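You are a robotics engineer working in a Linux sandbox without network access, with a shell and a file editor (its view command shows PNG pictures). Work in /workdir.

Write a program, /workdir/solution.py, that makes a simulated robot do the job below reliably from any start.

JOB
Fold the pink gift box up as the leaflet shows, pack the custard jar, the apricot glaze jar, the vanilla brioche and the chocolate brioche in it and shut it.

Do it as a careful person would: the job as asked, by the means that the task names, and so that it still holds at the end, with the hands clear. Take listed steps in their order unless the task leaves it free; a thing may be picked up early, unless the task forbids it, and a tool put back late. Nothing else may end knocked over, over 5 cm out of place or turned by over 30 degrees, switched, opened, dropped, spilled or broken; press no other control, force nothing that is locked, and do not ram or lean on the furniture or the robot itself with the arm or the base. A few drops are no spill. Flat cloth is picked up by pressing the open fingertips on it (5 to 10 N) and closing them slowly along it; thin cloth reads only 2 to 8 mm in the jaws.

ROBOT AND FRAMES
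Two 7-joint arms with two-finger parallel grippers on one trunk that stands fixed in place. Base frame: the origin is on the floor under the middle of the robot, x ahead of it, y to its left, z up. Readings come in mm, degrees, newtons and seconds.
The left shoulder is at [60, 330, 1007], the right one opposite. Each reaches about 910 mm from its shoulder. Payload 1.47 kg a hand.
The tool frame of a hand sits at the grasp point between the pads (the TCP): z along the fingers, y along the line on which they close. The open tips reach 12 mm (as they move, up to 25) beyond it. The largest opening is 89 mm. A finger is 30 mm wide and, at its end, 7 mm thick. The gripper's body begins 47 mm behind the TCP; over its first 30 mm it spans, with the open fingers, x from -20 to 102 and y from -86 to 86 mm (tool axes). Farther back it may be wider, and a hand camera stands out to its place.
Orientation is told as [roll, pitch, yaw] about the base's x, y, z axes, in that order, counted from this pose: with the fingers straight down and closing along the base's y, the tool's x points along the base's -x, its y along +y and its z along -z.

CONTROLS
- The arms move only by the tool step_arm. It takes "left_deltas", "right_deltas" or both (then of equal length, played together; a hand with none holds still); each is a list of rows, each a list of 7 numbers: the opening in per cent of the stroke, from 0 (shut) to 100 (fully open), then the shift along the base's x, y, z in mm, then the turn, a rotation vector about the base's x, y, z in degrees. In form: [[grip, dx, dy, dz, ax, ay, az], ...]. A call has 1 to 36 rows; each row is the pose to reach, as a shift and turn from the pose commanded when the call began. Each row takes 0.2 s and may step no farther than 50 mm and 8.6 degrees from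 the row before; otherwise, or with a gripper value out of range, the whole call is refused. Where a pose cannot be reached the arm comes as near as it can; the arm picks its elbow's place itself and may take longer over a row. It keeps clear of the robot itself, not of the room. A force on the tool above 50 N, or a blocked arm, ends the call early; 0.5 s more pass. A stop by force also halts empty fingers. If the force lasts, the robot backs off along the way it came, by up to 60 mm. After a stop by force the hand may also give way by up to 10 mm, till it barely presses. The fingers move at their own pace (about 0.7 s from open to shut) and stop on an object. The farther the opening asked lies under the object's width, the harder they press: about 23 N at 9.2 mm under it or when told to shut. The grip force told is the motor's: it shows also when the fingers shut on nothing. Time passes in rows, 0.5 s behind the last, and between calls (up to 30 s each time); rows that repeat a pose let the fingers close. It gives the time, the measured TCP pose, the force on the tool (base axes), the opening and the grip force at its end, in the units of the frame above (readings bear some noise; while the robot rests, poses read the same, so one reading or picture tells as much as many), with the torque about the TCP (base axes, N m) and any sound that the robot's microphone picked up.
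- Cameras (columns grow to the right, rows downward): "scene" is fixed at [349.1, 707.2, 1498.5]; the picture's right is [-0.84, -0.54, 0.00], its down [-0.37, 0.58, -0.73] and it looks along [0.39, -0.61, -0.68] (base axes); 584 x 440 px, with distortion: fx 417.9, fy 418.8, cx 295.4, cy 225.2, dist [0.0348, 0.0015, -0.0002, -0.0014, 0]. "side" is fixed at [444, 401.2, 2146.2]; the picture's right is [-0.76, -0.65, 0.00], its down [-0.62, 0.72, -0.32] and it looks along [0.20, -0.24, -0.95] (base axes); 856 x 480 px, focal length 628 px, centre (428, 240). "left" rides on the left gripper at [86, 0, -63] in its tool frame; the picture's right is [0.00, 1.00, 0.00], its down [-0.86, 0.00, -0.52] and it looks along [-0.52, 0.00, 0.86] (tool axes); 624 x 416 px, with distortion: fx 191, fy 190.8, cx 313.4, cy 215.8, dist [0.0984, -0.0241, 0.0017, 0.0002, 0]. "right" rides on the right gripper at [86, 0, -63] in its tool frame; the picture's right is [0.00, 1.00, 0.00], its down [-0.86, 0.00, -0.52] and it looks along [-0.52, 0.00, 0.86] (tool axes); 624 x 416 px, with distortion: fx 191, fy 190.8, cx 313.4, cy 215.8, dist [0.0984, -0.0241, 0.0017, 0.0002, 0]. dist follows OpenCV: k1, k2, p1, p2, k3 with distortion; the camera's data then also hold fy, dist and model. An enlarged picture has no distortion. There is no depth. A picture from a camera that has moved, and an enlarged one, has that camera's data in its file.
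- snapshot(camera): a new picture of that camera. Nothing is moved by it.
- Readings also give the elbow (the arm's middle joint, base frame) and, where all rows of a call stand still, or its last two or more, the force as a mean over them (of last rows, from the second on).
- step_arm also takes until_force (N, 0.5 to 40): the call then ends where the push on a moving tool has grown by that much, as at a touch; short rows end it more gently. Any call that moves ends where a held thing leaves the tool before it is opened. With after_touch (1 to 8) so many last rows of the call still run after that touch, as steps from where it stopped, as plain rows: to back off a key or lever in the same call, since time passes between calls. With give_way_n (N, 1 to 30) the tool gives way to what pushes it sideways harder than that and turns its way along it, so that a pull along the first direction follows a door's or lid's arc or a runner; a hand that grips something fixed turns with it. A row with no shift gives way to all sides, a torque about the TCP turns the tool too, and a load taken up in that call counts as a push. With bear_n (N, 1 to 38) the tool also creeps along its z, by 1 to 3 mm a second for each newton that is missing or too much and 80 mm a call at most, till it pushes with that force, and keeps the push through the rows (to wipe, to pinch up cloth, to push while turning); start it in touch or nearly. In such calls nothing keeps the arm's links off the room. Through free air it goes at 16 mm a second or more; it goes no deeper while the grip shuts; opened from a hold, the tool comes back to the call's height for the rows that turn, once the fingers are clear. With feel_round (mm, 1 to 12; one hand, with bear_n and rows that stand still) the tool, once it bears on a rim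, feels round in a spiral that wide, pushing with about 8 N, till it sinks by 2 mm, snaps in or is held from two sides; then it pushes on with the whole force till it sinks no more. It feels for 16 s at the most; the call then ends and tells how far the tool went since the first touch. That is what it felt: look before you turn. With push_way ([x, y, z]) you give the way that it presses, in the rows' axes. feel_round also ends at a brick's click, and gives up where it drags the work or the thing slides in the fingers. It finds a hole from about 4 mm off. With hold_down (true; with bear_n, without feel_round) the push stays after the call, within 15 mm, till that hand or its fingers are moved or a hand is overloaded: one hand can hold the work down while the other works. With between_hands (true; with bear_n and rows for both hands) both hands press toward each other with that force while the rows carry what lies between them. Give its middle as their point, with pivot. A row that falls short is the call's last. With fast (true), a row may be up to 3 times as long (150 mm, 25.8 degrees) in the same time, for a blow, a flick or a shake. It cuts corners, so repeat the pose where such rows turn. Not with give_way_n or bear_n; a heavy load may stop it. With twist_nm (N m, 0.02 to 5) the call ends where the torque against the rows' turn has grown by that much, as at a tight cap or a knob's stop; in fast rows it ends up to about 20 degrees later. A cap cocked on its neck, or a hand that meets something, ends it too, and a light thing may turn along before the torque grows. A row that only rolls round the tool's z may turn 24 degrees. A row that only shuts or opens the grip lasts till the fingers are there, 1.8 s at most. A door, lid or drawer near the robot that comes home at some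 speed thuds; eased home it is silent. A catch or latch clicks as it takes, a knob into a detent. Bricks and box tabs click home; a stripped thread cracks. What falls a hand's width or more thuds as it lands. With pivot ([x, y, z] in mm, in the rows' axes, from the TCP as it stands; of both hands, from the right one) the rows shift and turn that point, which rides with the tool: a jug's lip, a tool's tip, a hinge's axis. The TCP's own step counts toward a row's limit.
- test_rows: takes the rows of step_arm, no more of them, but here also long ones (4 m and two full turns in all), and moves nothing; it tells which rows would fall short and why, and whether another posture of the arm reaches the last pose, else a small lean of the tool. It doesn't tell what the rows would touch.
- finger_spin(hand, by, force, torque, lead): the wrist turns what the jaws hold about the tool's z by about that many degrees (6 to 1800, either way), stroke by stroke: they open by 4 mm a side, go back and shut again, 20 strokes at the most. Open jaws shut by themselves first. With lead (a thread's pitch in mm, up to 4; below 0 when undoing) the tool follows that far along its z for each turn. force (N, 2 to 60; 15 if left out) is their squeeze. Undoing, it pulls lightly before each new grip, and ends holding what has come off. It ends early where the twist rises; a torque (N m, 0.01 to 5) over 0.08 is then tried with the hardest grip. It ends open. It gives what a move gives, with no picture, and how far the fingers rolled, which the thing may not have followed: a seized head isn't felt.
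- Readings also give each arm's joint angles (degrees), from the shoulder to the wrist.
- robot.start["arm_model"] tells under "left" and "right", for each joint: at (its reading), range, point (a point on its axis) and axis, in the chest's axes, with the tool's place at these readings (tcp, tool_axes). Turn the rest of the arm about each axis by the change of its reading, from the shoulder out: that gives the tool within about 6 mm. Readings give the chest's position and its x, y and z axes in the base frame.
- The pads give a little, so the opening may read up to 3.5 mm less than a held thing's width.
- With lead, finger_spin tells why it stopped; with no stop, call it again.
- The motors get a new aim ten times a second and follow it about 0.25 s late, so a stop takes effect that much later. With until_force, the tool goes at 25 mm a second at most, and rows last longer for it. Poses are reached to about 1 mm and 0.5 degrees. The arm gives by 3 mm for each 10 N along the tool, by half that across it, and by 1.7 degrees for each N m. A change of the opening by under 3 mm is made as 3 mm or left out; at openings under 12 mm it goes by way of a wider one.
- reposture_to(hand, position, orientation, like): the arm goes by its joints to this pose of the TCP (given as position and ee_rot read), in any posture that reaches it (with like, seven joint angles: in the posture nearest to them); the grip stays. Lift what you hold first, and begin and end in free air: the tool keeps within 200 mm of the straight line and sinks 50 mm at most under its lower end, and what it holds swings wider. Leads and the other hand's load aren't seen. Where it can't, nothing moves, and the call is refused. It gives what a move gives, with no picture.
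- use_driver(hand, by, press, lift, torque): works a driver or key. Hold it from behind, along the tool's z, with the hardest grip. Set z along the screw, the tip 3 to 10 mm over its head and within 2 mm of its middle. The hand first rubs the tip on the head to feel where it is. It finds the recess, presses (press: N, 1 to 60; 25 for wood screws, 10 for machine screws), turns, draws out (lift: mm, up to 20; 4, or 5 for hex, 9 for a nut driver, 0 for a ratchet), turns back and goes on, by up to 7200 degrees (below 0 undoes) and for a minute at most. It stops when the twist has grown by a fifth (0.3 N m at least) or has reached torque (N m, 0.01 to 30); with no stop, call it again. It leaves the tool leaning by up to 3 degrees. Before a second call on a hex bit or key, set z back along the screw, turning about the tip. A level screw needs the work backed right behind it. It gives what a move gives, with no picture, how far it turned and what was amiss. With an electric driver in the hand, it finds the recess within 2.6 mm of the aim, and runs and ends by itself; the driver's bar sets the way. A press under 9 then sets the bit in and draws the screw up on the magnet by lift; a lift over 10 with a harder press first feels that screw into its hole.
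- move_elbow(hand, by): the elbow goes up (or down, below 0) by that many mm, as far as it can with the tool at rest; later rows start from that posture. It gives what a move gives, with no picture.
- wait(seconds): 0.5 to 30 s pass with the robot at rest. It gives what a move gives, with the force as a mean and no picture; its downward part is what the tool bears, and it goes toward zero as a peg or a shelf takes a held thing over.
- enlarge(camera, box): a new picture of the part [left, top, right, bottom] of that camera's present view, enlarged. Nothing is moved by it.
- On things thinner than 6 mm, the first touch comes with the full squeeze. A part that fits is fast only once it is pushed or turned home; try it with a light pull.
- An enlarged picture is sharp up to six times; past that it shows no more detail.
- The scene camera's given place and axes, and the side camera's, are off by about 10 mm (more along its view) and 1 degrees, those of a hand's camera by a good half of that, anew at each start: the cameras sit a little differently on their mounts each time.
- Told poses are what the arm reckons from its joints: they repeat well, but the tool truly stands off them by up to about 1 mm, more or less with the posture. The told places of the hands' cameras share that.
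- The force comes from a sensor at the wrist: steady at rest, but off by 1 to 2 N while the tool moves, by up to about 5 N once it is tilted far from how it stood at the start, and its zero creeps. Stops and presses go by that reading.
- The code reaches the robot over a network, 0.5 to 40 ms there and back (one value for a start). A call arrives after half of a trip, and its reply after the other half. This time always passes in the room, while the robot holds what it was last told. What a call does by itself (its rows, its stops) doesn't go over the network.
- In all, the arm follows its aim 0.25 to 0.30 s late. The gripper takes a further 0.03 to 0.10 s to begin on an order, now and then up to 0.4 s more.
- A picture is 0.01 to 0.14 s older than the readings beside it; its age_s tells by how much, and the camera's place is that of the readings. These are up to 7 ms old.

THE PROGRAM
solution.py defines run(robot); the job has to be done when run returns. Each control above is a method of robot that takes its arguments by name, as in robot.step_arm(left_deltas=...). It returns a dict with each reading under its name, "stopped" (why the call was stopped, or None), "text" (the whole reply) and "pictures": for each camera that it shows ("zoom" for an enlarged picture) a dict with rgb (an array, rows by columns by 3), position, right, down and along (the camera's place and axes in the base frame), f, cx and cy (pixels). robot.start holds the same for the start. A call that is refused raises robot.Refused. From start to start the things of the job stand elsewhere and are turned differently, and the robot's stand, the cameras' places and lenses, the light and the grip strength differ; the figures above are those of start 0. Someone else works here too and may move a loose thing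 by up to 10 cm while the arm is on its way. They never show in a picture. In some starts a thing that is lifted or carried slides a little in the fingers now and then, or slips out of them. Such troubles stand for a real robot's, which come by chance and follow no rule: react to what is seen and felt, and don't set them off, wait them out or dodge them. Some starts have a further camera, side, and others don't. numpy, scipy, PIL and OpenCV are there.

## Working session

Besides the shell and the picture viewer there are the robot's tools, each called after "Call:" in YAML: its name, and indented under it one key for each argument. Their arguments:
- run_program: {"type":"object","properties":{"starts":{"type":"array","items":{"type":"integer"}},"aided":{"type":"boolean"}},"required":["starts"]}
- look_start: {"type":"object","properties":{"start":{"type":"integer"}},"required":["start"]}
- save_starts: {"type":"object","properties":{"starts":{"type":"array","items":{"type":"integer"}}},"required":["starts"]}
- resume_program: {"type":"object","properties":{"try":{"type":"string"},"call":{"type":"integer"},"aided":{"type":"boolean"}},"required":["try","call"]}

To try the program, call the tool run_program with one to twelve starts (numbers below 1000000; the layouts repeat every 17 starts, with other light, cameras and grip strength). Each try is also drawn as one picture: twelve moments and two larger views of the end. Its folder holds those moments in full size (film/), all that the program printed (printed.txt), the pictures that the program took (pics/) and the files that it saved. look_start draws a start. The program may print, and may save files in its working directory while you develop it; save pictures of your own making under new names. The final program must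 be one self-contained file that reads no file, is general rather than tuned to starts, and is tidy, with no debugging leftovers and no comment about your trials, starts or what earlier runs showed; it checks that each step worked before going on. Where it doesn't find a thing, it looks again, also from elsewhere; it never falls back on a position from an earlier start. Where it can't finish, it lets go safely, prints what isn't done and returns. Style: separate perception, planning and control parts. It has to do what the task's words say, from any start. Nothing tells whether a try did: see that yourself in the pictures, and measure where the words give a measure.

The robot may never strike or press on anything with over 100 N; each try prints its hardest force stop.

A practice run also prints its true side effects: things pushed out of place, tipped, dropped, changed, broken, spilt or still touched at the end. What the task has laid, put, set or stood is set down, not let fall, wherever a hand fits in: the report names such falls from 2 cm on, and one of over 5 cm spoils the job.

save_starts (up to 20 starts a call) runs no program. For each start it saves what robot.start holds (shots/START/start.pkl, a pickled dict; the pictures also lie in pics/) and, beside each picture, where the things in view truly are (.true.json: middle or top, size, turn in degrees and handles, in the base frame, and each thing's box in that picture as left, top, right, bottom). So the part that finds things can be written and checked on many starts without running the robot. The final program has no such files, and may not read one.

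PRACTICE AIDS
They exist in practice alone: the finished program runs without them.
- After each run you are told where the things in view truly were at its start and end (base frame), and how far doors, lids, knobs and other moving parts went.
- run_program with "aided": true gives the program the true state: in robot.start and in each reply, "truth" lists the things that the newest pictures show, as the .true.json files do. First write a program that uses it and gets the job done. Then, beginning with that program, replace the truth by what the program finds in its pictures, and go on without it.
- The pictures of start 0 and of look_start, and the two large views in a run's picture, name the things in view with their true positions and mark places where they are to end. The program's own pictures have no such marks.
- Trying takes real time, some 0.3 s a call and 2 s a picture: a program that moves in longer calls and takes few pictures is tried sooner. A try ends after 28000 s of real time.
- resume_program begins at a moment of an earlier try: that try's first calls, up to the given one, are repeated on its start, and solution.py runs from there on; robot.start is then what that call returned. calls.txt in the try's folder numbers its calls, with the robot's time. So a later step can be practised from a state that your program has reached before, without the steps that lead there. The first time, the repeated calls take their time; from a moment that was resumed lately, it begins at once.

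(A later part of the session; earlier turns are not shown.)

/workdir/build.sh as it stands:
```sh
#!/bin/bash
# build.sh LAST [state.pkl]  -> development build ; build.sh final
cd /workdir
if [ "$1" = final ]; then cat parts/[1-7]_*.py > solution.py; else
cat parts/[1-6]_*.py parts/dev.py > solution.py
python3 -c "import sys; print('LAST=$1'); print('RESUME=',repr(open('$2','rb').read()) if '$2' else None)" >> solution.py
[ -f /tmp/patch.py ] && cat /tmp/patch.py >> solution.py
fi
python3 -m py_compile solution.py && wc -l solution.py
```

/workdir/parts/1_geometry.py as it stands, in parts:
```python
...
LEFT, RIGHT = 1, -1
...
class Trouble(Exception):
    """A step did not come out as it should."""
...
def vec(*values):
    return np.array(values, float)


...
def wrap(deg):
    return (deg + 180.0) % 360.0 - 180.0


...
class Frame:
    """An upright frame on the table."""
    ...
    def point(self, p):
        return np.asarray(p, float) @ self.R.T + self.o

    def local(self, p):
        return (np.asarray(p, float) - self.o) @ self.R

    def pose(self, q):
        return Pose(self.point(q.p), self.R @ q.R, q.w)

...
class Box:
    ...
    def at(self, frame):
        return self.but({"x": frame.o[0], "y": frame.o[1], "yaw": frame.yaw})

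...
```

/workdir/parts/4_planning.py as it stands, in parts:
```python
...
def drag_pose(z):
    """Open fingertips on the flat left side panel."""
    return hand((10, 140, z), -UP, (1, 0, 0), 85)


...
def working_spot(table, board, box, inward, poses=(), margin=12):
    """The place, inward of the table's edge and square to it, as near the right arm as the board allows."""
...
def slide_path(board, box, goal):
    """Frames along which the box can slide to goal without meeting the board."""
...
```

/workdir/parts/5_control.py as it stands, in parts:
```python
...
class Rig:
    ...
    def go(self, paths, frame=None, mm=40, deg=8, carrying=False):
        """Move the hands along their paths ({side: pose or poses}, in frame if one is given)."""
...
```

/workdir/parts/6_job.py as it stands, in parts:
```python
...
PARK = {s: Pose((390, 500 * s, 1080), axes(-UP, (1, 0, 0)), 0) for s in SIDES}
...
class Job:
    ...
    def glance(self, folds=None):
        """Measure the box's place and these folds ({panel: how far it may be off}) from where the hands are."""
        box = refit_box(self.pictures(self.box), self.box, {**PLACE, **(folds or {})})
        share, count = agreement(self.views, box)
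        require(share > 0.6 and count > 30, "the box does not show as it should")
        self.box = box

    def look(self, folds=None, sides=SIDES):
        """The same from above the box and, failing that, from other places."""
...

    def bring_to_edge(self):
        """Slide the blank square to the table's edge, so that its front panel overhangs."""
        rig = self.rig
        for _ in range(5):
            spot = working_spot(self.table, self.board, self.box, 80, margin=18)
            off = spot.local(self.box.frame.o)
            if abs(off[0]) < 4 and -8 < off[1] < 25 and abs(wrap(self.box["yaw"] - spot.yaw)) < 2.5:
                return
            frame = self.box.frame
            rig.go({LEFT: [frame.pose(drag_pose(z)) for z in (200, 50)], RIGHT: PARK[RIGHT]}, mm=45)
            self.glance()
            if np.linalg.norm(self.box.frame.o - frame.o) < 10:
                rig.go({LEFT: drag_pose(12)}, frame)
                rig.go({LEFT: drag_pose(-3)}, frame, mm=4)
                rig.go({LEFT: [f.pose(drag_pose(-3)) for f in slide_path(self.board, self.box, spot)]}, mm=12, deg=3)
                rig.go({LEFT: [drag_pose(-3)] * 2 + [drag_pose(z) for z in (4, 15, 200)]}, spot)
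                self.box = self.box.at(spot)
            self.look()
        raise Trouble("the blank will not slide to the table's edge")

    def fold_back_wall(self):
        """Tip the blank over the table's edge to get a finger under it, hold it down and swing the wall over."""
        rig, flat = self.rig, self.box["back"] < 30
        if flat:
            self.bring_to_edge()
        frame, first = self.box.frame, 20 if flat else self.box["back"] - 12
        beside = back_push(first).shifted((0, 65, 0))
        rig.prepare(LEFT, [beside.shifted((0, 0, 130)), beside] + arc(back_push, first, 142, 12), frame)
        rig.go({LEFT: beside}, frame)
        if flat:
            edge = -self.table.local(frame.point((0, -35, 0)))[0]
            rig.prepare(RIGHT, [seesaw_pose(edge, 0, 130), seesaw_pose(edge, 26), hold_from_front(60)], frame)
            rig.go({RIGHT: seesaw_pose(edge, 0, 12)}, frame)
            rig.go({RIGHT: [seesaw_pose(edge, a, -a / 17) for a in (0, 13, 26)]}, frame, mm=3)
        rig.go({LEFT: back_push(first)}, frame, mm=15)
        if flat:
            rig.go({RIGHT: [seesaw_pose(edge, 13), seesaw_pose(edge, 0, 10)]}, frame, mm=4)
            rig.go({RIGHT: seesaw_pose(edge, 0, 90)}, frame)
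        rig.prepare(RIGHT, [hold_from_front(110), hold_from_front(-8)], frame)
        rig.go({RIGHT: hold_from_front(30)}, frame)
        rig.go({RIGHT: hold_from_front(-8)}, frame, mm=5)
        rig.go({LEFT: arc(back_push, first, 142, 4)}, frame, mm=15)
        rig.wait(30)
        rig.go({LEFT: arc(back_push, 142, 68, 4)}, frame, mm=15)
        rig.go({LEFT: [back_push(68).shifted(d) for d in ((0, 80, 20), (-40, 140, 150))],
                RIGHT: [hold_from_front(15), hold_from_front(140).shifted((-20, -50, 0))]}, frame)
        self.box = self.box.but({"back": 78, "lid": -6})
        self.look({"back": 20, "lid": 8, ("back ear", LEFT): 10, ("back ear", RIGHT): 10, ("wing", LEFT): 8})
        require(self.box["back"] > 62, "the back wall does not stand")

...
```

```bash
cd /workdir; cat src/steps.py; echo ------; cat src/e044.py
```

```text
EDGE=460
def look(g,say,hands=[],at=(60,0,30),mm=300):
    g.zoom("scene",W(g.frame(),at),mm); g.report(say,hands)
def drag(g,target,yaw=0):
    fr=g.frame(); to=(np.array([target[0],target[1],740.0]),rot([0,0,1],yaw))
    P=lambda f,z:hand(f,[0,140,z],[0,0,-1],[0,-1,0],85)
    g.go(left=[P(fr,120),P(fr,15)]); g.go(left=P(fr,-3),mm=4,say="press")
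    g.go(left=P(to,-3),mm=10,deg=3,say="drag"); g.go(left=P(to,15)); g.go(left=P(to,15)); g.go(left=P(to,150))
    look(g,"dragged")
TIP=np.array([(sx*x,sy*y,z) for x,y,z in ((12,6,0),(16,6,-4),(8,11,-5),(16,6,-25),(8,11,-25)) for sx in (1,-1) for sy in (1,-1)],float)
def against(fr,point,n,z,x):
    "closed fingertips touching the plane through point from its -n side"
    R=axes(z,x); n=unit(n); P=TIP@R.T; d=P@n
    k=np.exp((d-d.max())/3)*(TIP[:,2]>-6); c=k@P/k.sum()
    return hand(fr,np.asarray(point,float)-c-n*(d.max()-c@n),z,x)
def lidpush(fr,a,elev,az,v,r):
    "fingertip behind the lid at polar angle a"
    e=np.array([cos(a),0,sin(a)]); n=np.array([-sin(a),0,cos(a)])
    back=np.array([cos(elev)*sin(az),cos(elev)*cos(az),sin(elev)])
    return against(fr,np.array([64,v,1.5])+e*r-n*1.5,n,-back,[0,-1,1])
def holder(fr,u,v,z,az=0,l=52,cam=1):
    d=np.array([cos(az),sin(az),0]); return hand(fr,[u,v,z+6*sin(l)],lean(d,l),np.cross(UP,d)*cam)
KB=[(20,22,-8,112,135),(40,22,0,116,133),(60,22,10,120,133),(90,30,18,120,135),(105,50,38,116,135),(118,70,60,85,110),(128,82,80,65,62),(140,90,80,60,58),(175,90,80,60,58)]
def keyB(fr,a): return lidpush(fr,*[np.interp(a,[k[0] for k in KB],[k[i] for k in KB]) for i in range(5)])
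def back_wall(g):
    fr=g.frame(); ue=EDGE-fr[0][0]; lev=ue+116
    S=lambda a,dz=0:hand(fr,[ue-lev*cos(a)-3*sin(a)-6,-35,3*cos(a)-lev*sin(a)+dz],[0,0,-1],[0,1,0])
    L=keyB(fr,20); out=fr[1]@np.array([0,65,0.0])
    g.go(left=[L.shifted(out+[0,0,100]),L.shifted(out)],right=[S(0,100),S(0,12)])
    joints(g)
    g.go(right=[S(0),S(13,-1),S(26,-1.5)],mm=3); look(g,"seesaw",["right"])
    g.go(left=L,mm=15,say="under")
    g.go(right=[S(13),S(0,10)],mm=4); g.go(right=S(0,90)); look(g,"rests")
    fr=g.frame()
    H=lambda z:holder(fr,-28,-5,z,az=25)
    g.go(right=[H(90),H(30)]); g.go(right=H(-8),mm=5); look(g,"hold",["right"]); joints(g)
    arc=lambda a,b:[keyB(fr,x) for x in np.linspace(a,b,int(abs(b-a)/4)+2)]
    for a,b in ((20,70),(70,120),(120,145),(145,168),(168,140),(140,115),(115,95),(95,75)):
        g.go(left=arc(a,b),mm=15); look(g,f"a{b}",["left"])
    joints(g)
    g.go(left=[g.cmd["left"].shifted([0,80,20]),g.cmd["left"].shifted([-50,150,150])],right=[H(15),H(80).shifted([-40,-60,60])]); look(g,"done")
def joints(g):
    print("    ",*[(h[0],[round(a) for a in g.r[h+"_joint angles"]],round(g.r[h+"_elbow"][2])) for h in HANDS])
def home(g,hands=HANDS,reset=True):
    P={h:Pose([400,380*(1 if h=="left" else -1),1080],axes([0,0,-1],[1,0,0]),0) for h in hands}
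    g.go(mm=45,**P)
    for h in hands if reset else []:
        g.note(g.robot.reposture_to(hand=h,position=P[h].p.tolist(),orientation=[0,0,180],like=[-8,-20,0,120,0,80,0])); g.cmd[h]=P[h]
def sidehold(fr,u,v,z,s=1,l=48,az=10):
    "closed fingers on the base, leaning in from side s, camera toward the lid"
    return against(fr,[u,v*s,z],[0,0,-1],lean([sin(az),-s*cos(az)],l),[1,0,0])
def keyF(fr,a,v=40,az=35,l=55):
    r=np.interp(a,[0,45],[52,55]); e=np.array([-cos(a),0,sin(a)]); n=np.array([sin(a),0,cos(a)])
    return against(fr,np.array([-64,v,1.5])+e*r-n*1.5,n,lean([cos(az),sin(az)],l),np.cross(lean([cos(az),sin(az)],l),[0,1,0]))
def front_wall(g,top=146):
    fr=g.frame(); H=lambda u,z:sidehold(fr,u,88,z)
    arc=lambda a,b:[keyF(fr,x) for x in np.linspace(a,b,int(abs(b-a)/4)+2)]
    S=keyF(fr,-10); out=fr[1]@np.array([-45,0,0.0])
    g.go(left=[H(0,150).shifted([-30,60,0]),H(0,15)],right=[S.shifted(out+[0,0,150]),S.shifted(out)]); joints(g)
    g.go(left=H(0,-5),right=S,mm=8); look(g,"hold",["left"])
    g.go(right=arc(-10,110),mm=15); look(g,"a110",["right"])
    g.go(right=arc(110,50),mm=15); look(g,"a50",["right"])
    if 1:
        g.go(right=arc(50,110),mm=15); g.note(g.robot.wait(seconds=30)); look(g,"held30",["right"])
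        g.go(right=arc(110,50),mm=15); look(g,"a50",["right"])
        g.go(right=(arc(50,110)+arc(110,50))*3,mm=15); look(g,"cycled",["right"])
    g.go(left=[H(0,12),H(35,12)]); g.go(left=H(35,-5),mm=5)
    for a,b in ((50,135),(135,top),(top,65)):
        g.go(right=arc(a,b),mm=15); look(g,f"a{b}",["right"])
    g.go(left=[H(35,15),H(20,60).shifted([0,60,60])],right=[g.cmd["right"].shifted([-30,-30,40]),g.cmd["right"].shifted([-30,-60,150])]); look(g,"done")
def earpush(fr,w,s,b,z,x,A=85,h=36,r=44):
    nw=np.array([-w*sin(A),0,cos(A)]); V=np.array([0,s,0.0])
    e=V*cos(b)+nw*sin(b); n=-V*sin(b)+nw*cos(b)
    return against(fr,np.array([w*(64+h*cos(A)),s*100,1.5+h*sin(A)])+r*e-1.5*n,n,z,x)
def attitude(s,l,az,roll):
    "leaning in from side s by l, turned toward the lid by az; roll 0 = camera on top, 90 = camera toward the lid"
    d=np.array([sin(az),-s*cos(az),0]); z=lean(d,l); return z,rot(z,-s*roll)@axes(z,d)[:,0]
def midhold(fr,s,z,u=0,v=35):
    return against(fr,[u,s*v,z],[0,0,-1],*attitude(s,15,0,180))
NAME={1:"left",-1:"right"}
def shift_box(g,s,x,y):
    h=NAME[s]; fr=g.frame(); d=np.array([x,y,740.0])-fr[0]
    g.go(**{h:[midhold(fr,s,160,v=0),midhold(fr,s,12,v=0)]}); g.go(**{h:midhold(fr,s,-1,v=0)},mm=5)
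    g.go(**{h:g.cmd[h].shifted(d)},mm=10); g.go(**{h:g.cmd[h].shifted([0,0,14])},mm=10); look(g,"shifted")
def ears(g,s,top=142,hold=10):
    h,o=NAME[s],NAME[-s]; fr=g.frame()
    if g.cmd[o].p[2]>850: g.go(**{o:midhold(fr,-s,160)})
    g.go(**{o:midhold(fr,-s,12)}); g.go(**{o:midhold(fr,-s,-4)},mm=5)
    for w,att,b0 in ((1,(55,0,90),-38),(-1,(40,-15,0),-20)):
        K=lambda b:earpush(fr,w,s,b,*attitude(s,*att)); arc=lambda a,b:[K(x) for x in np.linspace(a,b,int(abs(b-a)/8)+2)]
        out=fr[1]@np.array([0,s*50,0.0])
        g.go(**{h:[K(b0).shifted(out+[0,0,80]),K(b0).shifted(out),K(b0)]})
        for a,b in ((b0,45),(45,100),(100,top)): g.go(**{h:arc(a,b)},mm=12); look(g,f"ear{b}",[h],at=(0,s*100,40),mm=130)
        g.note(g.robot.wait(seconds=hold))
        g.go(**{h:arc(top,60)+[K(60).shifted(out+[0,0,40])]},mm=12); look(g,"back",[h],at=(0,s*100,40),mm=130)
    joints(g)
def sidepose(fr,s,point,m,t,w,fwd=28,u=-5):
    "inner fingertip against the card at point=(q,z), whose outward normal is m; tool tilted outward by t"
    back=np.array([-sin(fwd),s*cos(fwd)*sin(t),cos(fwd)*cos(t)]); y=np.array([0,s*cos(t),-sin(t)]); R=axes(-back,[1,0,0])
    F=np.array([(sx*x,yy,z) for x,yy,z in ((12,0,-1),(16,0,-4),(12,-6,0),(16,-6,-4),(8,-11,-5)) for sx in (1,-1)],float)
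    P=F[:,:1]*R[:,0]+F[:,1:2]*y+F[:,2:]*R[:,2]; n=-np.array([0,s*m[0],m[1]]); d=P@n
    k=np.exp((d-d.max())/3); c=k@P/k.sum(); c[0]=0
    return hand(fr,np.array([u,s*(103+point[0]),point[1]])-c-n*(d.max()-c@n)+y*w/2,-back,[1,0,0],w)
def keyLift(fr,s,a):
    r=np.interp(a,[0,90],[112,122]); m=(sin(a),-cos(a)); u=np.interp(a,[55,92],[-58,-5])
    drop=np.interp(a,[0,35],[14,0])
    return sidepose(fr,s,(r*cos(a)+(1.5+drop)*m[0],1.5+r*sin(a)+(1.5+drop)*m[1]),m,np.interp(a,[0,60],[52,62]),0,u=u)
ROLL=[(0,62,0,45),(15,62,35,45),(30,60,58,45),(60,42,60,45),(90,20,55,45),(120,7,48,45),(150,0,31,42),(170,0,17,38),(180,0,10,38)]
def keyRoll(fr,s,p):
    t,w,r=[np.interp(p,[k[0] for k in ROLL],[k[i] for k in ROLL]) for i in (1,2,3)]
    m=(cos(p),sin(p)); pt=(-7*sin(p/2)-r*sin(p)+1.5*m[0],73+7*cos(p/2)+r*cos(p)+1.5*m[1])
    return sidepose(fr,s,pt,m,t,w)
def side_wall(g,s):
    h,o=NAME[s],NAME[-s]; fr=g.frame(); L=lambda say:look(g,say,[h],at=(0,s*110,50),mm=120)
    g.go(**{o:midhold(fr,-s,12,v=30)}); g.go(**{o:midhold(fr,-s,-6,v=30)},mm=5)
    S=keyLift(fr,s,-5); out=fr[1]@np.array([-45,0,0.0])
    g.go(**{h:[S.shifted(out+[0,0,120]),S.shifted(out)]}); g.go(**{h:S},mm=15); joints(g)
    for a,b in ((-5,40),(40,90)): g.go(**{h:[keyLift(fr,s,x) for x in np.arange(a,b+1,5)]},mm=15); L(f"lift{b}")
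    for a,b in ((0,60),(60,90),(90,120),(120,150),(150,170),(170,180)): g.go(**{h:[keyRoll(fr,s,x) for x in np.arange(a,b+1,5)]},mm=8); L(f"roll{b}")
    g.go(**{h:[g.cmd[h].opened(6)]*3}); L("squeeze")
    g.go(**{h:[g.cmd[h].opened(30)]*3}); L("open"); joints(g)
    g.go(**{h:g.cmd[h].shifted([-40,0,90])}); L("up")
def pinchF(fr,s,A,w,v=45,h=38,l=35,dz=0):
    e=np.array([-cos(A),0,sin(A)]); V=np.array([0,s,0.0]); back=e*cos(l)+V*sin(l)
    q=hand(fr,np.array([-64,s*v,1.5+dz])+e*h,-back,e*sin(l)-V*cos(l),0); return q.opened(w)
def grab_front(g,s,A):
    h=NAME[s]; fr=g.frame(); P=pinchF(fr,s,A,45)
    g.go(**{h:[P.shifted([0,0,110]),pinchF(fr,s,A,45,h=95),P]}); g.go(**{h:[P.opened(0)]*4}); look(g,"pinched",[h],at=(0,0,40),mm=170)
    g.go(**{h:[pinchF(fr,s,a,0) for a in np.linspace(A,92,6)]},mm=8); look(g,"upright",[h],at=(0,0,40),mm=170)
    return fr
def keyLift(fr,s,a):
    r=np.interp(a,[10,90],[125,120]); m=(sin(a),-cos(a))
    return sidepose(fr,s,(r*cos(a)+1.5*m[0],1.5+r*sin(a)+1.5*m[1]),m,np.interp(a,[10,60],[60,62]),0,fwd=np.interp(a,[10,80],[10,28]))
def side_wall(g,s,fr):
    h,o=NAME[s],NAME[-s]; L=lambda say:look(g,say,[h],at=(0,s*110,50),mm=120)
    H=pinchF(fr,-s,92,0); T=H.turned(fr[1][:,0],8*s,W(fr,[0,-s*103,0]))
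    S=keyLift(fr,s,10); out=fr[1]@np.array([0,s*45,0.0])
    g.go(**{h:[S.shifted(out+[0,0,120]),S.shifted(out)]}); g.go(**{o:T},deg=3); L("tilted")
    g.go(**{h:S},mm=15); g.go(**{o:[H,pinchF(fr,-s,92,0,dz=-4)]},deg=3); joints(g); L("under")
    for a,b in ((10,50),(50,90)): g.go(**{h:[keyLift(fr,s,x) for x in np.arange(a,b+1,5)]},mm=15); L(f"lift{b}")
    for a,b in ((0,60),(60,90),(90,120),(120,150),(150,170),(170,180)):
        g.go(**{h:[keyRoll(fr,s,x) for x in np.arange(a,b+1,5)]},mm=8); L(f"roll{b}")
        if np.linalg.norm(g.force(h))>20: break
    g.go(**{h:[g.cmd[h].opened(6)]*3}); L("squeeze")
    g.go(**{h:[g.cmd[h].opened(30)]*3}); L("open"); joints(g)
    g.go(**{h:g.cmd[h].shifted([-40,0,90])}); L("up")
def fold_ears(g,s,fr,A,top=142,hold=5):
    h=NAME[s]
    for w,att,b0 in ((1,(55,0,90),-40),(-1,(55,15,90),-20)):
        K=lambda b:earpush(fr,w,s,b,*attitude(s,*att),A=A[w]); arc=lambda a,b:[K(x) for x in np.linspace(a,b,int(abs(b-a)/8)+2)]
        out=fr[1]@np.array([0,s*50,0.0])
        g.go(**{h:[K(b0).shifted(out+[0,0,80]),K(b0).shifted(out),K(b0)]})
        for a,b in ((b0,70),(70,top)): g.go(**{h:arc(a,b)},mm=12); look(g,f"ear{b}",[h],at=(0,s*100,40),mm=130)
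        g.note(g.robot.wait(seconds=hold))
        g.go(**{h:arc(top,60)+[K(60).shifted(out+[0,0,40])]},mm=12); look(g,"back",[h],at=(0,s*100,40),mm=130)
def earpinch(fr,s,u,z,w,l=32): return hand(fr,[u,s*100,z],lean([1,0],l),[1,0,0],0).opened(w)
def grab_ears(g,s,fr):
    h=NAME[s]; L=lambda say:look(g,say,[h],at=(0,s*100,40),mm=130)
    g.go(**{h:[earpinch(fr,s,-40,130,45),earpinch(fr,s,11,44,45)]}); g.go(**{h:[g.cmd[h].opened(0)]*4}); L("ears pinched")
    g.go(**{h:earpinch(fr,s,8,34,0)},mm=3); L("half")
    g.go(**{h:earpinch(fr,s,5,24,0)},mm=3); L("slid")
def keyLift(fr,s,a):
    r=np.interp(a,[10,90],[127,120]); m=(sin(a),-cos(a))
    return sidepose(fr,s,(r*cos(a)+1.5*m[0],1.5+r*sin(a)+1.5*m[1]),m,np.interp(a,[10,50],[53,62]),0,fwd=np.interp(a,[10,80],[10,30]))
def side_wall(g,s,fr,press=0):
    h,o=NAME[s],NAME[-s]; L=lambda say:look(g,say,[h],at=(0,s*110,50),mm=120)
    H=g.cmd[o]; T=H.turned(fr[1][:,0],10*s,W(fr,[0,-s*103,0])).shifted([0,0,3])
    S=keyLift(fr,s,10); out=fr[1]@np.array([0,s*45,0.0])
    g.go(**{h:[S.shifted(out+[0,0,120]),S.shifted(out)]}); g.go(**{o:T},deg=3); L("tilted")
    g.go(**{h:S},mm=15); g.go(**{o:[H,H.shifted([0,0,-press])]},deg=3); joints(g); L("under")
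    g.go(**{h:[keyLift(fr,s,x) for x in np.arange(10,91,5)]},mm=15)
    for a,b in ((0,90),(90,150),(150,170),(170,180)):
        g.go(**{h:[keyRoll(fr,s,x) for x in np.arange(a,b+1,5)]},mm=8); L(f"roll{b}")
        if np.linalg.norm(g.force(h))>20: break
    g.go(**{h:[g.cmd[h].opened(4)]*3}); L("squeeze")
    g.go(**{h:[g.cmd[h].opened(30)]*3}); L("open"); joints(g)
    g.go(**{h:g.cmd[h].shifted([-40,0,90])}); L("up")
def peek(g,*names):
    got={}; ab=lambda n: "".join(w[0] for w in n.split()).upper() if n!="lid" else n
    for cam in ("right","left","side","scene"):
        try: g.note(g.robot.snapshot(camera=cam))
        except Exception: continue
        got.update({ab(n):g.truth[n]["now"] for n in g.fresh if "now" in g.truth[n]})
        if all(n in got for n in names): break
    return " ".join(f"{n}={got.get(n)}" for n in names)
ROLL=[(0,62,0,45,0),(15,62,35,45,0),(30,60,58,45,0),(60,42,60,45,0),(90,20,55,45,0),(120,7,48,45,0),(145,0,36,45,0),(160,0,25,45,3),(170,0,17,45,7),(180,0,9,45,11)]
def keyRoll(fr,s,p):
    t,w,r,dz=[np.interp(p,[k[0] for k in ROLL],[k[i] for k in ROLL]) for i in (1,2,3,4)]
    m=(cos(p),sin(p)); pt=(-7*sin(p/2)-r*sin(p)+1.5*m[0],73+7*cos(p/2)+r*cos(p)+1.5*m[1]+dz)
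    return sidepose(fr,s,pt,m,t,w)
ROLL=[(0,62,0,45,0),(15,62,35,45,0),(30,60,58,45,0),(60,42,60,45,0),(90,20,55,45,0),(120,0,50,47,0),(145,-15,44,48,0),(160,-15,33.5,48,0),(170,-15,26,48,3),(180,-15,18,48,6)]
def seat(g,s,fr):
    h=NAME[s]; P=lambda z:against(fr,[0,s*97.5,z],[0,0,-1],lean([1,0],28),[1,0,0])
    g.go(**{h:[P(110),P(80)]}); g.go(**{h:P(50)},mm=2,opts=dict(until_force=25)); look(g,"seat",[h],at=(0,s*100,50),mm=120); print(tipof(g,h,fr))
    g.go(**{h:P(110)})
def side_wall(g,s,fr):
    h,o=NAME[s],NAME[-s]; L=lambda say:look(g,say,[h],at=(0,s*110,50),mm=120)
    H=g.cmd[o]; T=H.turned(fr[1][:,0],10*s,W(fr,[0,-s*103,0])).shifted([0,0,3])
    S=keyLift(fr,s,10); out=fr[1]@np.array([0,s*45,0.0])
    g.go(**{h:[S.shifted(out+[0,0,120]),S.shifted(out)]}); g.go(**{o:T},deg=3); L("tilted")
    g.go(**{h:S},mm=15); g.go(**{o:H},deg=3); joints(g)
    g.go(**{h:[keyLift(fr,s,x) for x in np.arange(10,91,5)]},mm=15); L("lifted")
    for a,b in ((0,90),(90,160),(160,180)):
        g.go(**{h:[keyRoll(fr,s,x) for x in np.arange(a,b+1,5)]},mm=8); L(f"roll{b}")
    g.go(**{h:[g.cmd[h].opened(4)]*3}); L("squeeze")
    g.go(**{h:g.cmd[h].shifted([0,0,-7])},mm=2); L("down")
    g.go(**{h:[g.cmd[h].opened(40)]*3}); joints(g)
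    g.go(**{h:g.cmd[h].shifted([-40,0,90])}); L("up")
def grasp(p,az,l,w,z=27):
    "pads' centre 8 mm behind the tips on the item's axis, z above its foot p"
    d=np.array([cos(az),sin(az),0]); R=axes(lean(d,l),d)
    return Pose(np.array(p,float)+[0,0,z]-R[:,2]*(tip_len(50)-10),R,w)
def lidframes(lid,tf=0,wing=0,s=1):
    def turn(T,h,d,a):
        Q=rot(np.cross([d[0],d[1],0],[0,0,1]),a); H=np.array([h[0],h[1],1.5]); return T[0]@Q,T[0]@(H-Q@H)+T[1]
    L=turn(turn((np.eye(3),np.zeros(3)),(64,0),(1,0),89.5),(134,0),(1,0),lid)
    return L,turn(L,(258,0),(1,0),tf),turn(L,(0,92*s),(0,s),wing)
def panel_pinch(fr,T,uv,back,cam,w):
    q=hand(fr,T[0]@np.array([*uv,1.5])+T[1],-T[0]@np.array([*back,0]),T[0]@np.array([*cam,0]),0); return q.opened(w)
def tuckpinch(fr,lid,tf,w,lam=55,out=0,r=36,v=58):
    return panel_pinch(fr,lidframes(lid,tf)[1],(258+r+out*cos(lam),-v-out*sin(lam)),(cos(lam),-sin(lam)),(sin(lam),cos(lam)),w)
def wingpinch(fr,s,lid,wing,w,lam=38,out=0,a=76,d=34):
    return panel_pinch(fr,lidframes(lid,0,wing,s)[2],(134+a+out*sin(lam),s*(92+d+out*cos(lam))),(sin(lam),s*cos(lam)),(cos(lam),-s*sin(lam)),w)
def tuckpinch(fr,lid,tf,w,lam=55,out=0,r=36,v=58,s=-1):
    return panel_pinch(fr,lidframes(lid,tf)[1],(258+r+out*cos(lam),s*(v+out*sin(lam))),(cos(lam),s*sin(lam)),(-sin(lam),s*cos(lam)),w)
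def pack(g,fr,items):
    for n,uv,l in (("custard jar",(33,40),40),("apricot glaze jar",(33,-40),40),("vanilla brioche",(-22,40),25),("chocolate brioche",(-22,-40),25)):
        p=[*items[n],752]; G=lambda w:grasp(p,5,l,w); D=45 if "jar" in n else 54
        P=lambda z,w,u=None,v=None:grasp(W(fr,[uv[0] if u is None else u,uv[1] if v is None else v,3+z]),0,l,w)
        g.go(right=[P(110,75,-40,-230),G(75).shifted([0,0,100]),G(75).shifted([0,0,50])]); g.go(right=G(75),mm=15)
        w=30 if D==45 else 45
        g.go(right=[G(w)]*4); g.go(right=G(w).shifted([0,0,10]),mm=5)
        g.go(right=[G(w).shifted([0,0,75]),P(90,w,-25,-230),P(90,w,-25),P(78,w,uv[0]-12 if D==45 else uv[0]),P(50,w),P(8,w)],mm=30)
        g.go(right=P(-4,w),mm=2,opts=dict(until_force=2)); g.report("set",["right"]); print(np.round(g.cmd["right"].p-P(0,w).p,1))
        g.go(right=[g.cmd["right"].opened(D+9)]*3); g.go(right=[P(50,D+9).shifted([-10,0,0]),P(100,D+9,-40)])
    g.note(g.robot.snapshot(camera="right")); print([(t["centre"],t["tilt"]) for n,t in g.truth.items() if n in items])
def wallhold(g,s,fr):
    h=NAME[s]; P=lambda u,z,w:earpinch(fr,s,u,z,w).shifted(fr[1]@[0,-0.5*s,0])
    g.go(**{h:[P(-45,130,30),P(-10,50,30)]}); g.go(**{h:[P(-10,50,0)]*4}); g.go(**{h:P(-10,47,0)})
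def wallfree(g,s,fr):
    h=NAME[s]; g.go(**{h:[g.cmd[h].opened(30)]*3}); g.go(**{h:earpinch(fr,s,-55,130,30)})
def wingpush(fr,s,lid,b,a=82,d=46,att=(55,0,90)):
    R,t=lidframes(lid,0,b,s)[2]
    return against(fr,R@np.array([134+a,s*(92+d),0])+t,R[:,2],*attitude(s,*att))
def wingpinch(fr,s,lid,wing,w,lam=45,out=0,a=78,d=42,cam=1):
    return panel_pinch(fr,lidframes(lid,0,wing,s)[2],(134+a+out*sin(lam),s*(92+d+out*cos(lam))),(sin(lam),s*cos(lam)),(cam*cos(lam),-cam*s*sin(lam)),w)
def crease_tuck(g,fr,top=142,hold=15):
    L=lambda say,h="right":look(g,say,[h],at=(40,0,130),mm=170)
    T=lambda tf,w=0,out=0,lid=None:tuckpinch(fr,np.interp(tf,[60,140],[-8,-25]) if lid is None else lid,tf,w,50,out)
    g.go(right=[T(0,50,90),T(0,50)]); g.go(right=[T(0)]*4)
    g.go(right=[T(x) for x in np.linspace(0,top,24)],mm=10); L("tf")
    g.note(g.robot.wait(seconds=hold))
    g.go(right=[T(x,lid=np.interp(x,[80,top],[-10,-25])) for x in np.linspace(top,80,10)]); g.go(right=[T(80,30,lid=-10)]*3); g.go(right=T(80,30,90,lid=-10))
def both(f): return {NAME[s]:f(s) for s in (1,-1)}
def lidpress(fr,lid,a=95,v=30,dz=0):
    R,t=lidframes(lid)[0]
    return against(fr,R@np.array([134+a,v,dz])+t,R[:,2],*attitude(1,35,0,90))
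def tuckpush(fr,lid,tf,r=38,v=-30,az=40,l=58):
    R,t=lidframes(lid,tf)[1]; z=lean([cos(az),sin(az)],l)
    return against(fr,R@np.array([258+r,v,0])+t,R[:,2],z,np.cross(z,[0,1,0]))
PAD=np.array([(sx*x,y,z) for x,y,z in ((12,0,-1),(16,0,-4),(12,6,0),(16,6,-4),(16,0,-25)) for sx in (1,-1)],float)
def corner(fr,s,lid,b=98,w=50,a=80,gap=0,out=0,lam=25,follow=0.4):
    "one finger behind the lid, the other on the wing"
    L=lidframes(lid)[0]; Q=lidframes(-8+follow*(lid+8))[0][0]
    back=Q@np.array([cos(lam),s*sin(lam),0]); R=axes(-back,Q@np.array([-sin(lam),s*cos(lam),-1.0]))
    k=np.sign(R[1,1]*s)
    P1=(PAD+[0,w/2,0])*[1,-k,1]@R.T; P2=(PAD+[0,w/2,0])*[1,k,1]@R.T
    A,N=L[0][:,0],L[0][:,2]; H=L[0]@np.array([134,0,1.5])+L[1]
    c1=P1[np.argmax(P1@N)]; c2=P2[np.argmin(P2[:,1]*s)]
    d=(c2-c1)@N-1.5-gap
    tip=H+A*a+N*d+np.array([0,s*(93.5+d/np.tan(np.radians(b))+out),0])-c2
    return hand(fr,tip,R[:,2],R[:,0],w)
def corner(fr,s,lid,w=50,gap=0,out=0,lam=25,follow=0.4):
    "one finger behind the lid, the other on the wing"
    L=lidframes(lid)[0]; Q=lidframes(-8+follow*(lid+8))[0][0]
    back=Q@np.array([cos(lam),s*sin(lam),0]); R=axes(-back,Q@np.array([-sin(lam),s*cos(lam),-1.0]))
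    P1=(PAD+[0,w/2,0])*[1,-np.sign(R[1,1]*s),1]@R.T
    A,N=L[0][:,0],L[0][:,2]; H=L[0]@np.array([134,0,1.5])+L[1]
    tip=H+A*np.interp(lid,[0,55],[104,84])-N*(1.5+gap)+np.array([0,s*(56.5+out),0])-P1[np.argmax(P1[:8]@N)]
    return hand(fr,tip,R[:,2],R[:,0],w)
def lidpress(fr,lid,a=108,v=-25,dz=0):
    R,t=lidframes(lid)[0]
    return against(fr,R@np.array([134+a,v,dz])+t,R[:,2],*attitude(-1,35,30,90))
------
def run(robot):
    g = Rig(robot); g.cams={"scene":g.note(robot.snapshot(camera="scene"))["pictures"]["scene"]}
    fr=(np.array([540,110,740.0]),np.eye(3))
    L=lambda say:(look(g,say,HANDS,at=(20,0,110),mm=170),print("   ",peek(g,"LLW","RLW","lid")))
    P=lambda s,b,w=0,out=0,lid=-9:wingpinch(fr,s,lid,b,w,58,out)
    for s in (1,-1): g.cmd[NAME[s]]=P(s,0)
    g.go(**both(lambda s:[P(s,0,lid=x).shifted([0,0,-1.5]) for x in np.linspace(-9,30,8)]),mm=10); L("bent")
    g.go(**both(lambda s:[P(s,0,lid=x) for x in np.linspace(30,3,6)]+[P(s,x,lid=3) for x in np.linspace(0,78,12)]+[P(s,x,lid=np.interp(x,[40,78],[11,3])) for x in np.linspace(78,40,8)]),mm=10); joints(g)
    g.go(**both(lambda s:[P(s,40,25,lid=11)]*3)); g.go(**both(lambda s:P(s,40,25,70,lid=11))); L("free")
    K=lambda s,lid,**k:corner(fr,s,lid,**k)
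    g.go(**both(lambda s:[K(s,10,gap=6,out=80).shifted([0,0,50]),K(s,10,gap=6,out=80)]))
    g.go(**both(lambda s:K(s,10,gap=6)),mm=6); L("in")
    g.go(**both(lambda s:[K(s,x) for x in np.linspace(10,52,10)]),mm=8); L("lid52")
    g.go(**both(lambda s:[K(s,52,out=8),K(s,52,out=8,w=65),K(s,52,out=8,w=80)]),mm=4); L("opened")
    g.go(right=[K(-1,52,out=12,w=80,gap=25),K(-1,52,out=110,w=80,gap=25),tuckpush(fr,52,60).shifted([-40,-90,30]),tuckpush(fr,52,60).shifted([-20,0,0])]); joints(g)
    g.go(right=[tuckpush(fr,52,x,r=33) for x in np.linspace(60,119,8)],mm=8); L("tucked"); joints(g)
    g.go(left=[K(1,x,out=8,w=80) for x in np.linspace(52,69,5)],right=[tuckpush(fr,x,119,r=np.interp(x,[52,69],[33,23])) for x in np.linspace(52,69,5)],mm=5); L("entered")
    g.go(right=g.cmd["right"].shifted([-40,-20,20]),mm=10); L("off")
    if g.truth["lid"]["now"]<55: return
    g.go(right=[g.cmd["right"].shifted([0,0,50]),lidpress(fr,55),lidpress(fr,70)],mm=15)
    g.go(right=lidpress(fr,74),mm=3); g.go(left=[K(1,69,out=8,w=80,gap=30),K(1,69,out=100,w=80,gap=60)])
    g.go(right=[lidpress(fr,x) for x in np.linspace(74,85,5)],mm=4); L("85")
    g.go(right=lidpress(fr,90,dz=12),mm=2,opts=dict(until_force=15)); L("home")
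    g.go(right=g.cmd["right"].shifted([0,0,90]),mm=5); home(g); L("free"); g.note(robot.wait(seconds=20)); L("later")
```

```bash
cd /workdir; cat runs/048_start0/printed.txt; cat runs/048_start12/printed.txt; ls runs | tail; cat /tmp/patch.py
```

```text
  see #24 box 562.7,131.0,5.8 ag0.98/732 err(0.7,0.0,-0.2)
survey #24 box 562.7,131.0,5.8 ag0.98/732 err(0.7,0.0,-0.2)
   z 739.9 edge 462.8 yaw 0.0 [ 727. -274.] [('l', [-4.7, 0.8, 3.5, -0.4, -0.2, 0.7]), ('r', [0.9, -1.4, 1.6, 0.4, 0.5, 0.2]), ('s', [-5.0, 16.6, 7.6, -0.1, 0.0, 0.5])]
== 1 done: finding the blank and the board #24 t=33
  see #28 box 563.0,130.9,5.8 ag0.84/292 err(1.0,-0.1,-0.2)
   #32 step stopped in row 5 (left hand): the held thing left the tool; 
  see #37 box 553.4,123.8,3.0 ag0.98/723 err(1.4,-0.2,-0.0)
  see #41 box 553.4,123.8,3.0 ag0.85/298 err(1.4,-0.2,-0.0)
   #45 step stopped in row 5 (left hand): the held thing left the tool; 
  see #50 box 553.0,122.1,2.9 ag0.98/714 err(1.0,-0.9,-0.1)
  see #54 box 552.9,122.2,2.9 ag0.85/298 err(0.9,-0.8,-0.1)
   #58 step stopped in row 5 (left hand): the held thing left the tool; 
  see #63 box 552.8,121.9,2.9 ag0.97/716 err(0.8,-0.1,-0.1)
  see #67 box 552.7,121.8,2.9 ag0.88/290 err(0.7,-0.2,-0.1)
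   #71 step stopped in row 6 (left hand): the held thing left the tool; 
  see #76 box 552.7,121.0,2.9 ag0.98/722 err(0.7,0.0,-0.1)
  see #80 box 552.7,121.1,3.0 ag0.87/300 err(0.7,0.1,-0.0)
   #84 step stopped in row 5 (left hand): the held thing left the tool; 
  see #89 box 552.3,121.0,2.9 ag0.98/721 err(1.3,0.0,-0.1)
TROUBLE folding the back wall the blank will not slide to the table's edge line [1219, 1213]
  see #27 box 475.4,266.5,-12.4 ag0.98/726 err(0.4,-1.5,-0.4)
survey #27 box 475.4,266.5,-12.4 ag0.98/726 err(0.4,-1.5,-0.4)
   z 739.8 edge 311.6 yaw -0.3 [ 480. -130.] [('l', [-0.9, -1.1, 4.7, -0.7, 0.2, 0.1]), ('r', [-0.7, -3.0, 5.9, -0.3, 0.1, 0.2]), ('s', [0.2, 10.9, 32.6, 0.2, 1.0, 0.1])]
== 1 done: finding the blank and the board #27 t=40
  see #31 box 475.4,266.1,-12.3 ag0.97/238 err(0.4,-1.9,-0.3)
   #35 step stopped in row 5 (left hand): the held thing left the tool; 
  see #41 box 411.6,256.4,2.0 ag0.98/710 err(0.6,-1.6,0.0)
  see #45 box 411.7,256.6,2.0 ag0.95/263 err(0.7,-1.4,0.0)
   #49 step stopped in row 5 (left hand): the held thing left the tool; 
  see #54 box 401.3,255.3,1.5 ag0.98/718 err(1.3,-1.7,-0.5)
  see #58 box 401.5,255.5,1.5 ag0.96/263 err(1.5,-1.5,-0.5)
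   #62 step stopped in row 5 (left hand): the held thing left the tool; 
  see #67 box 399.4,255.4,1.4 ag0.98/715 err(0.4,-1.6,-0.6)
  see #71 box 399.5,255.5,1.4 ag0.96/268 err(0.5,-1.5,-0.6)
   #75 step stopped in row 5 (left hand): the held thing left the tool; 
  see #80 box 398.6,255.3,1.2 ag0.98/718 err(0.6,-1.7,0.2)
  see #84 box 398.9,255.4,1.2 ag0.95/265 err(0.9,-1.6,0.2)
   #88 step stopped in row 5 (left hand): the held thing left the tool; 
  see #93 box 397.8,255.3,1.0 ag0.98/719 err(0.8,-1.7,0.0)
TROUBLE folding the back wall the blank will not slide to the table's edge line [1219, 1213]
041_start0
042_start0
043_start0
044_start0
045_start0
046_start0
047_start0
047_start3
048_start0
048_start12cat: /tmp/patch.py: No such file or directory
```

```bash
cd /workdir; python3 - <<'E'
import re
p='parts/6_job.py'; s=open(p).read()
a=s.index("    def bring_to_edge"); b=s.index("    def fold_back_wall")
s=s[:a]+'''    def bring_to_edge(self):
        """Slide the blank square to the table's edge, so that its front panel overhangs."""
        rig, lead = self.rig, np.zeros(3)
        for attempt in range(7):
            spot = working_spot(self.table, self.board, self.box, 80, margin=18)
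            off = vec(*spot.local(self.box.frame.o)[:2], wrap(self.box["yaw"] - spot.yaw))
            if -6 < off[0] < 5 and -8 < off[1] < 25 and abs(off[2]) < 3:
                return
            frame = self.box.frame
            rig.go({LEFT: [frame.pose(drag_pose(z)) for z in (200, 50)], RIGHT: PARK[RIGHT]}, mm=45)
            self.glance()
            if np.linalg.norm(self.box.frame.o - frame.o) < 10:
                # The blank lags behind the fingers, so they go on by a share of what was missing before.
                lead = np.clip(lead - 0.6 * off * (attempt > 0), (-12, -5, -4), (12, 5, 4))
                path = slide_path(self.board, self.box, Frame(*spot.point((*lead[:2], 0)), spot.yaw + lead[2]))
                rig.go({LEFT: drag_pose(12)}, frame)
                rig.go({LEFT: drag_pose(-3)}, frame, mm=4)
                rig.go({LEFT: [f.pose(drag_pose(-3)) for f in path]}, mm=8, deg=2)
                rig.go({LEFT: [drag_pose(z) for z in (-3, 4, 15, 200)]}, path[-1])
                self.box = self.box.at(spot)
            self.look()
        raise Trouble("the blank will not slide to the table's edge")

'''+s[b:]
open(p,'w').write(s)
E
./build.sh 7
```

```text
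1454 solution.py
```

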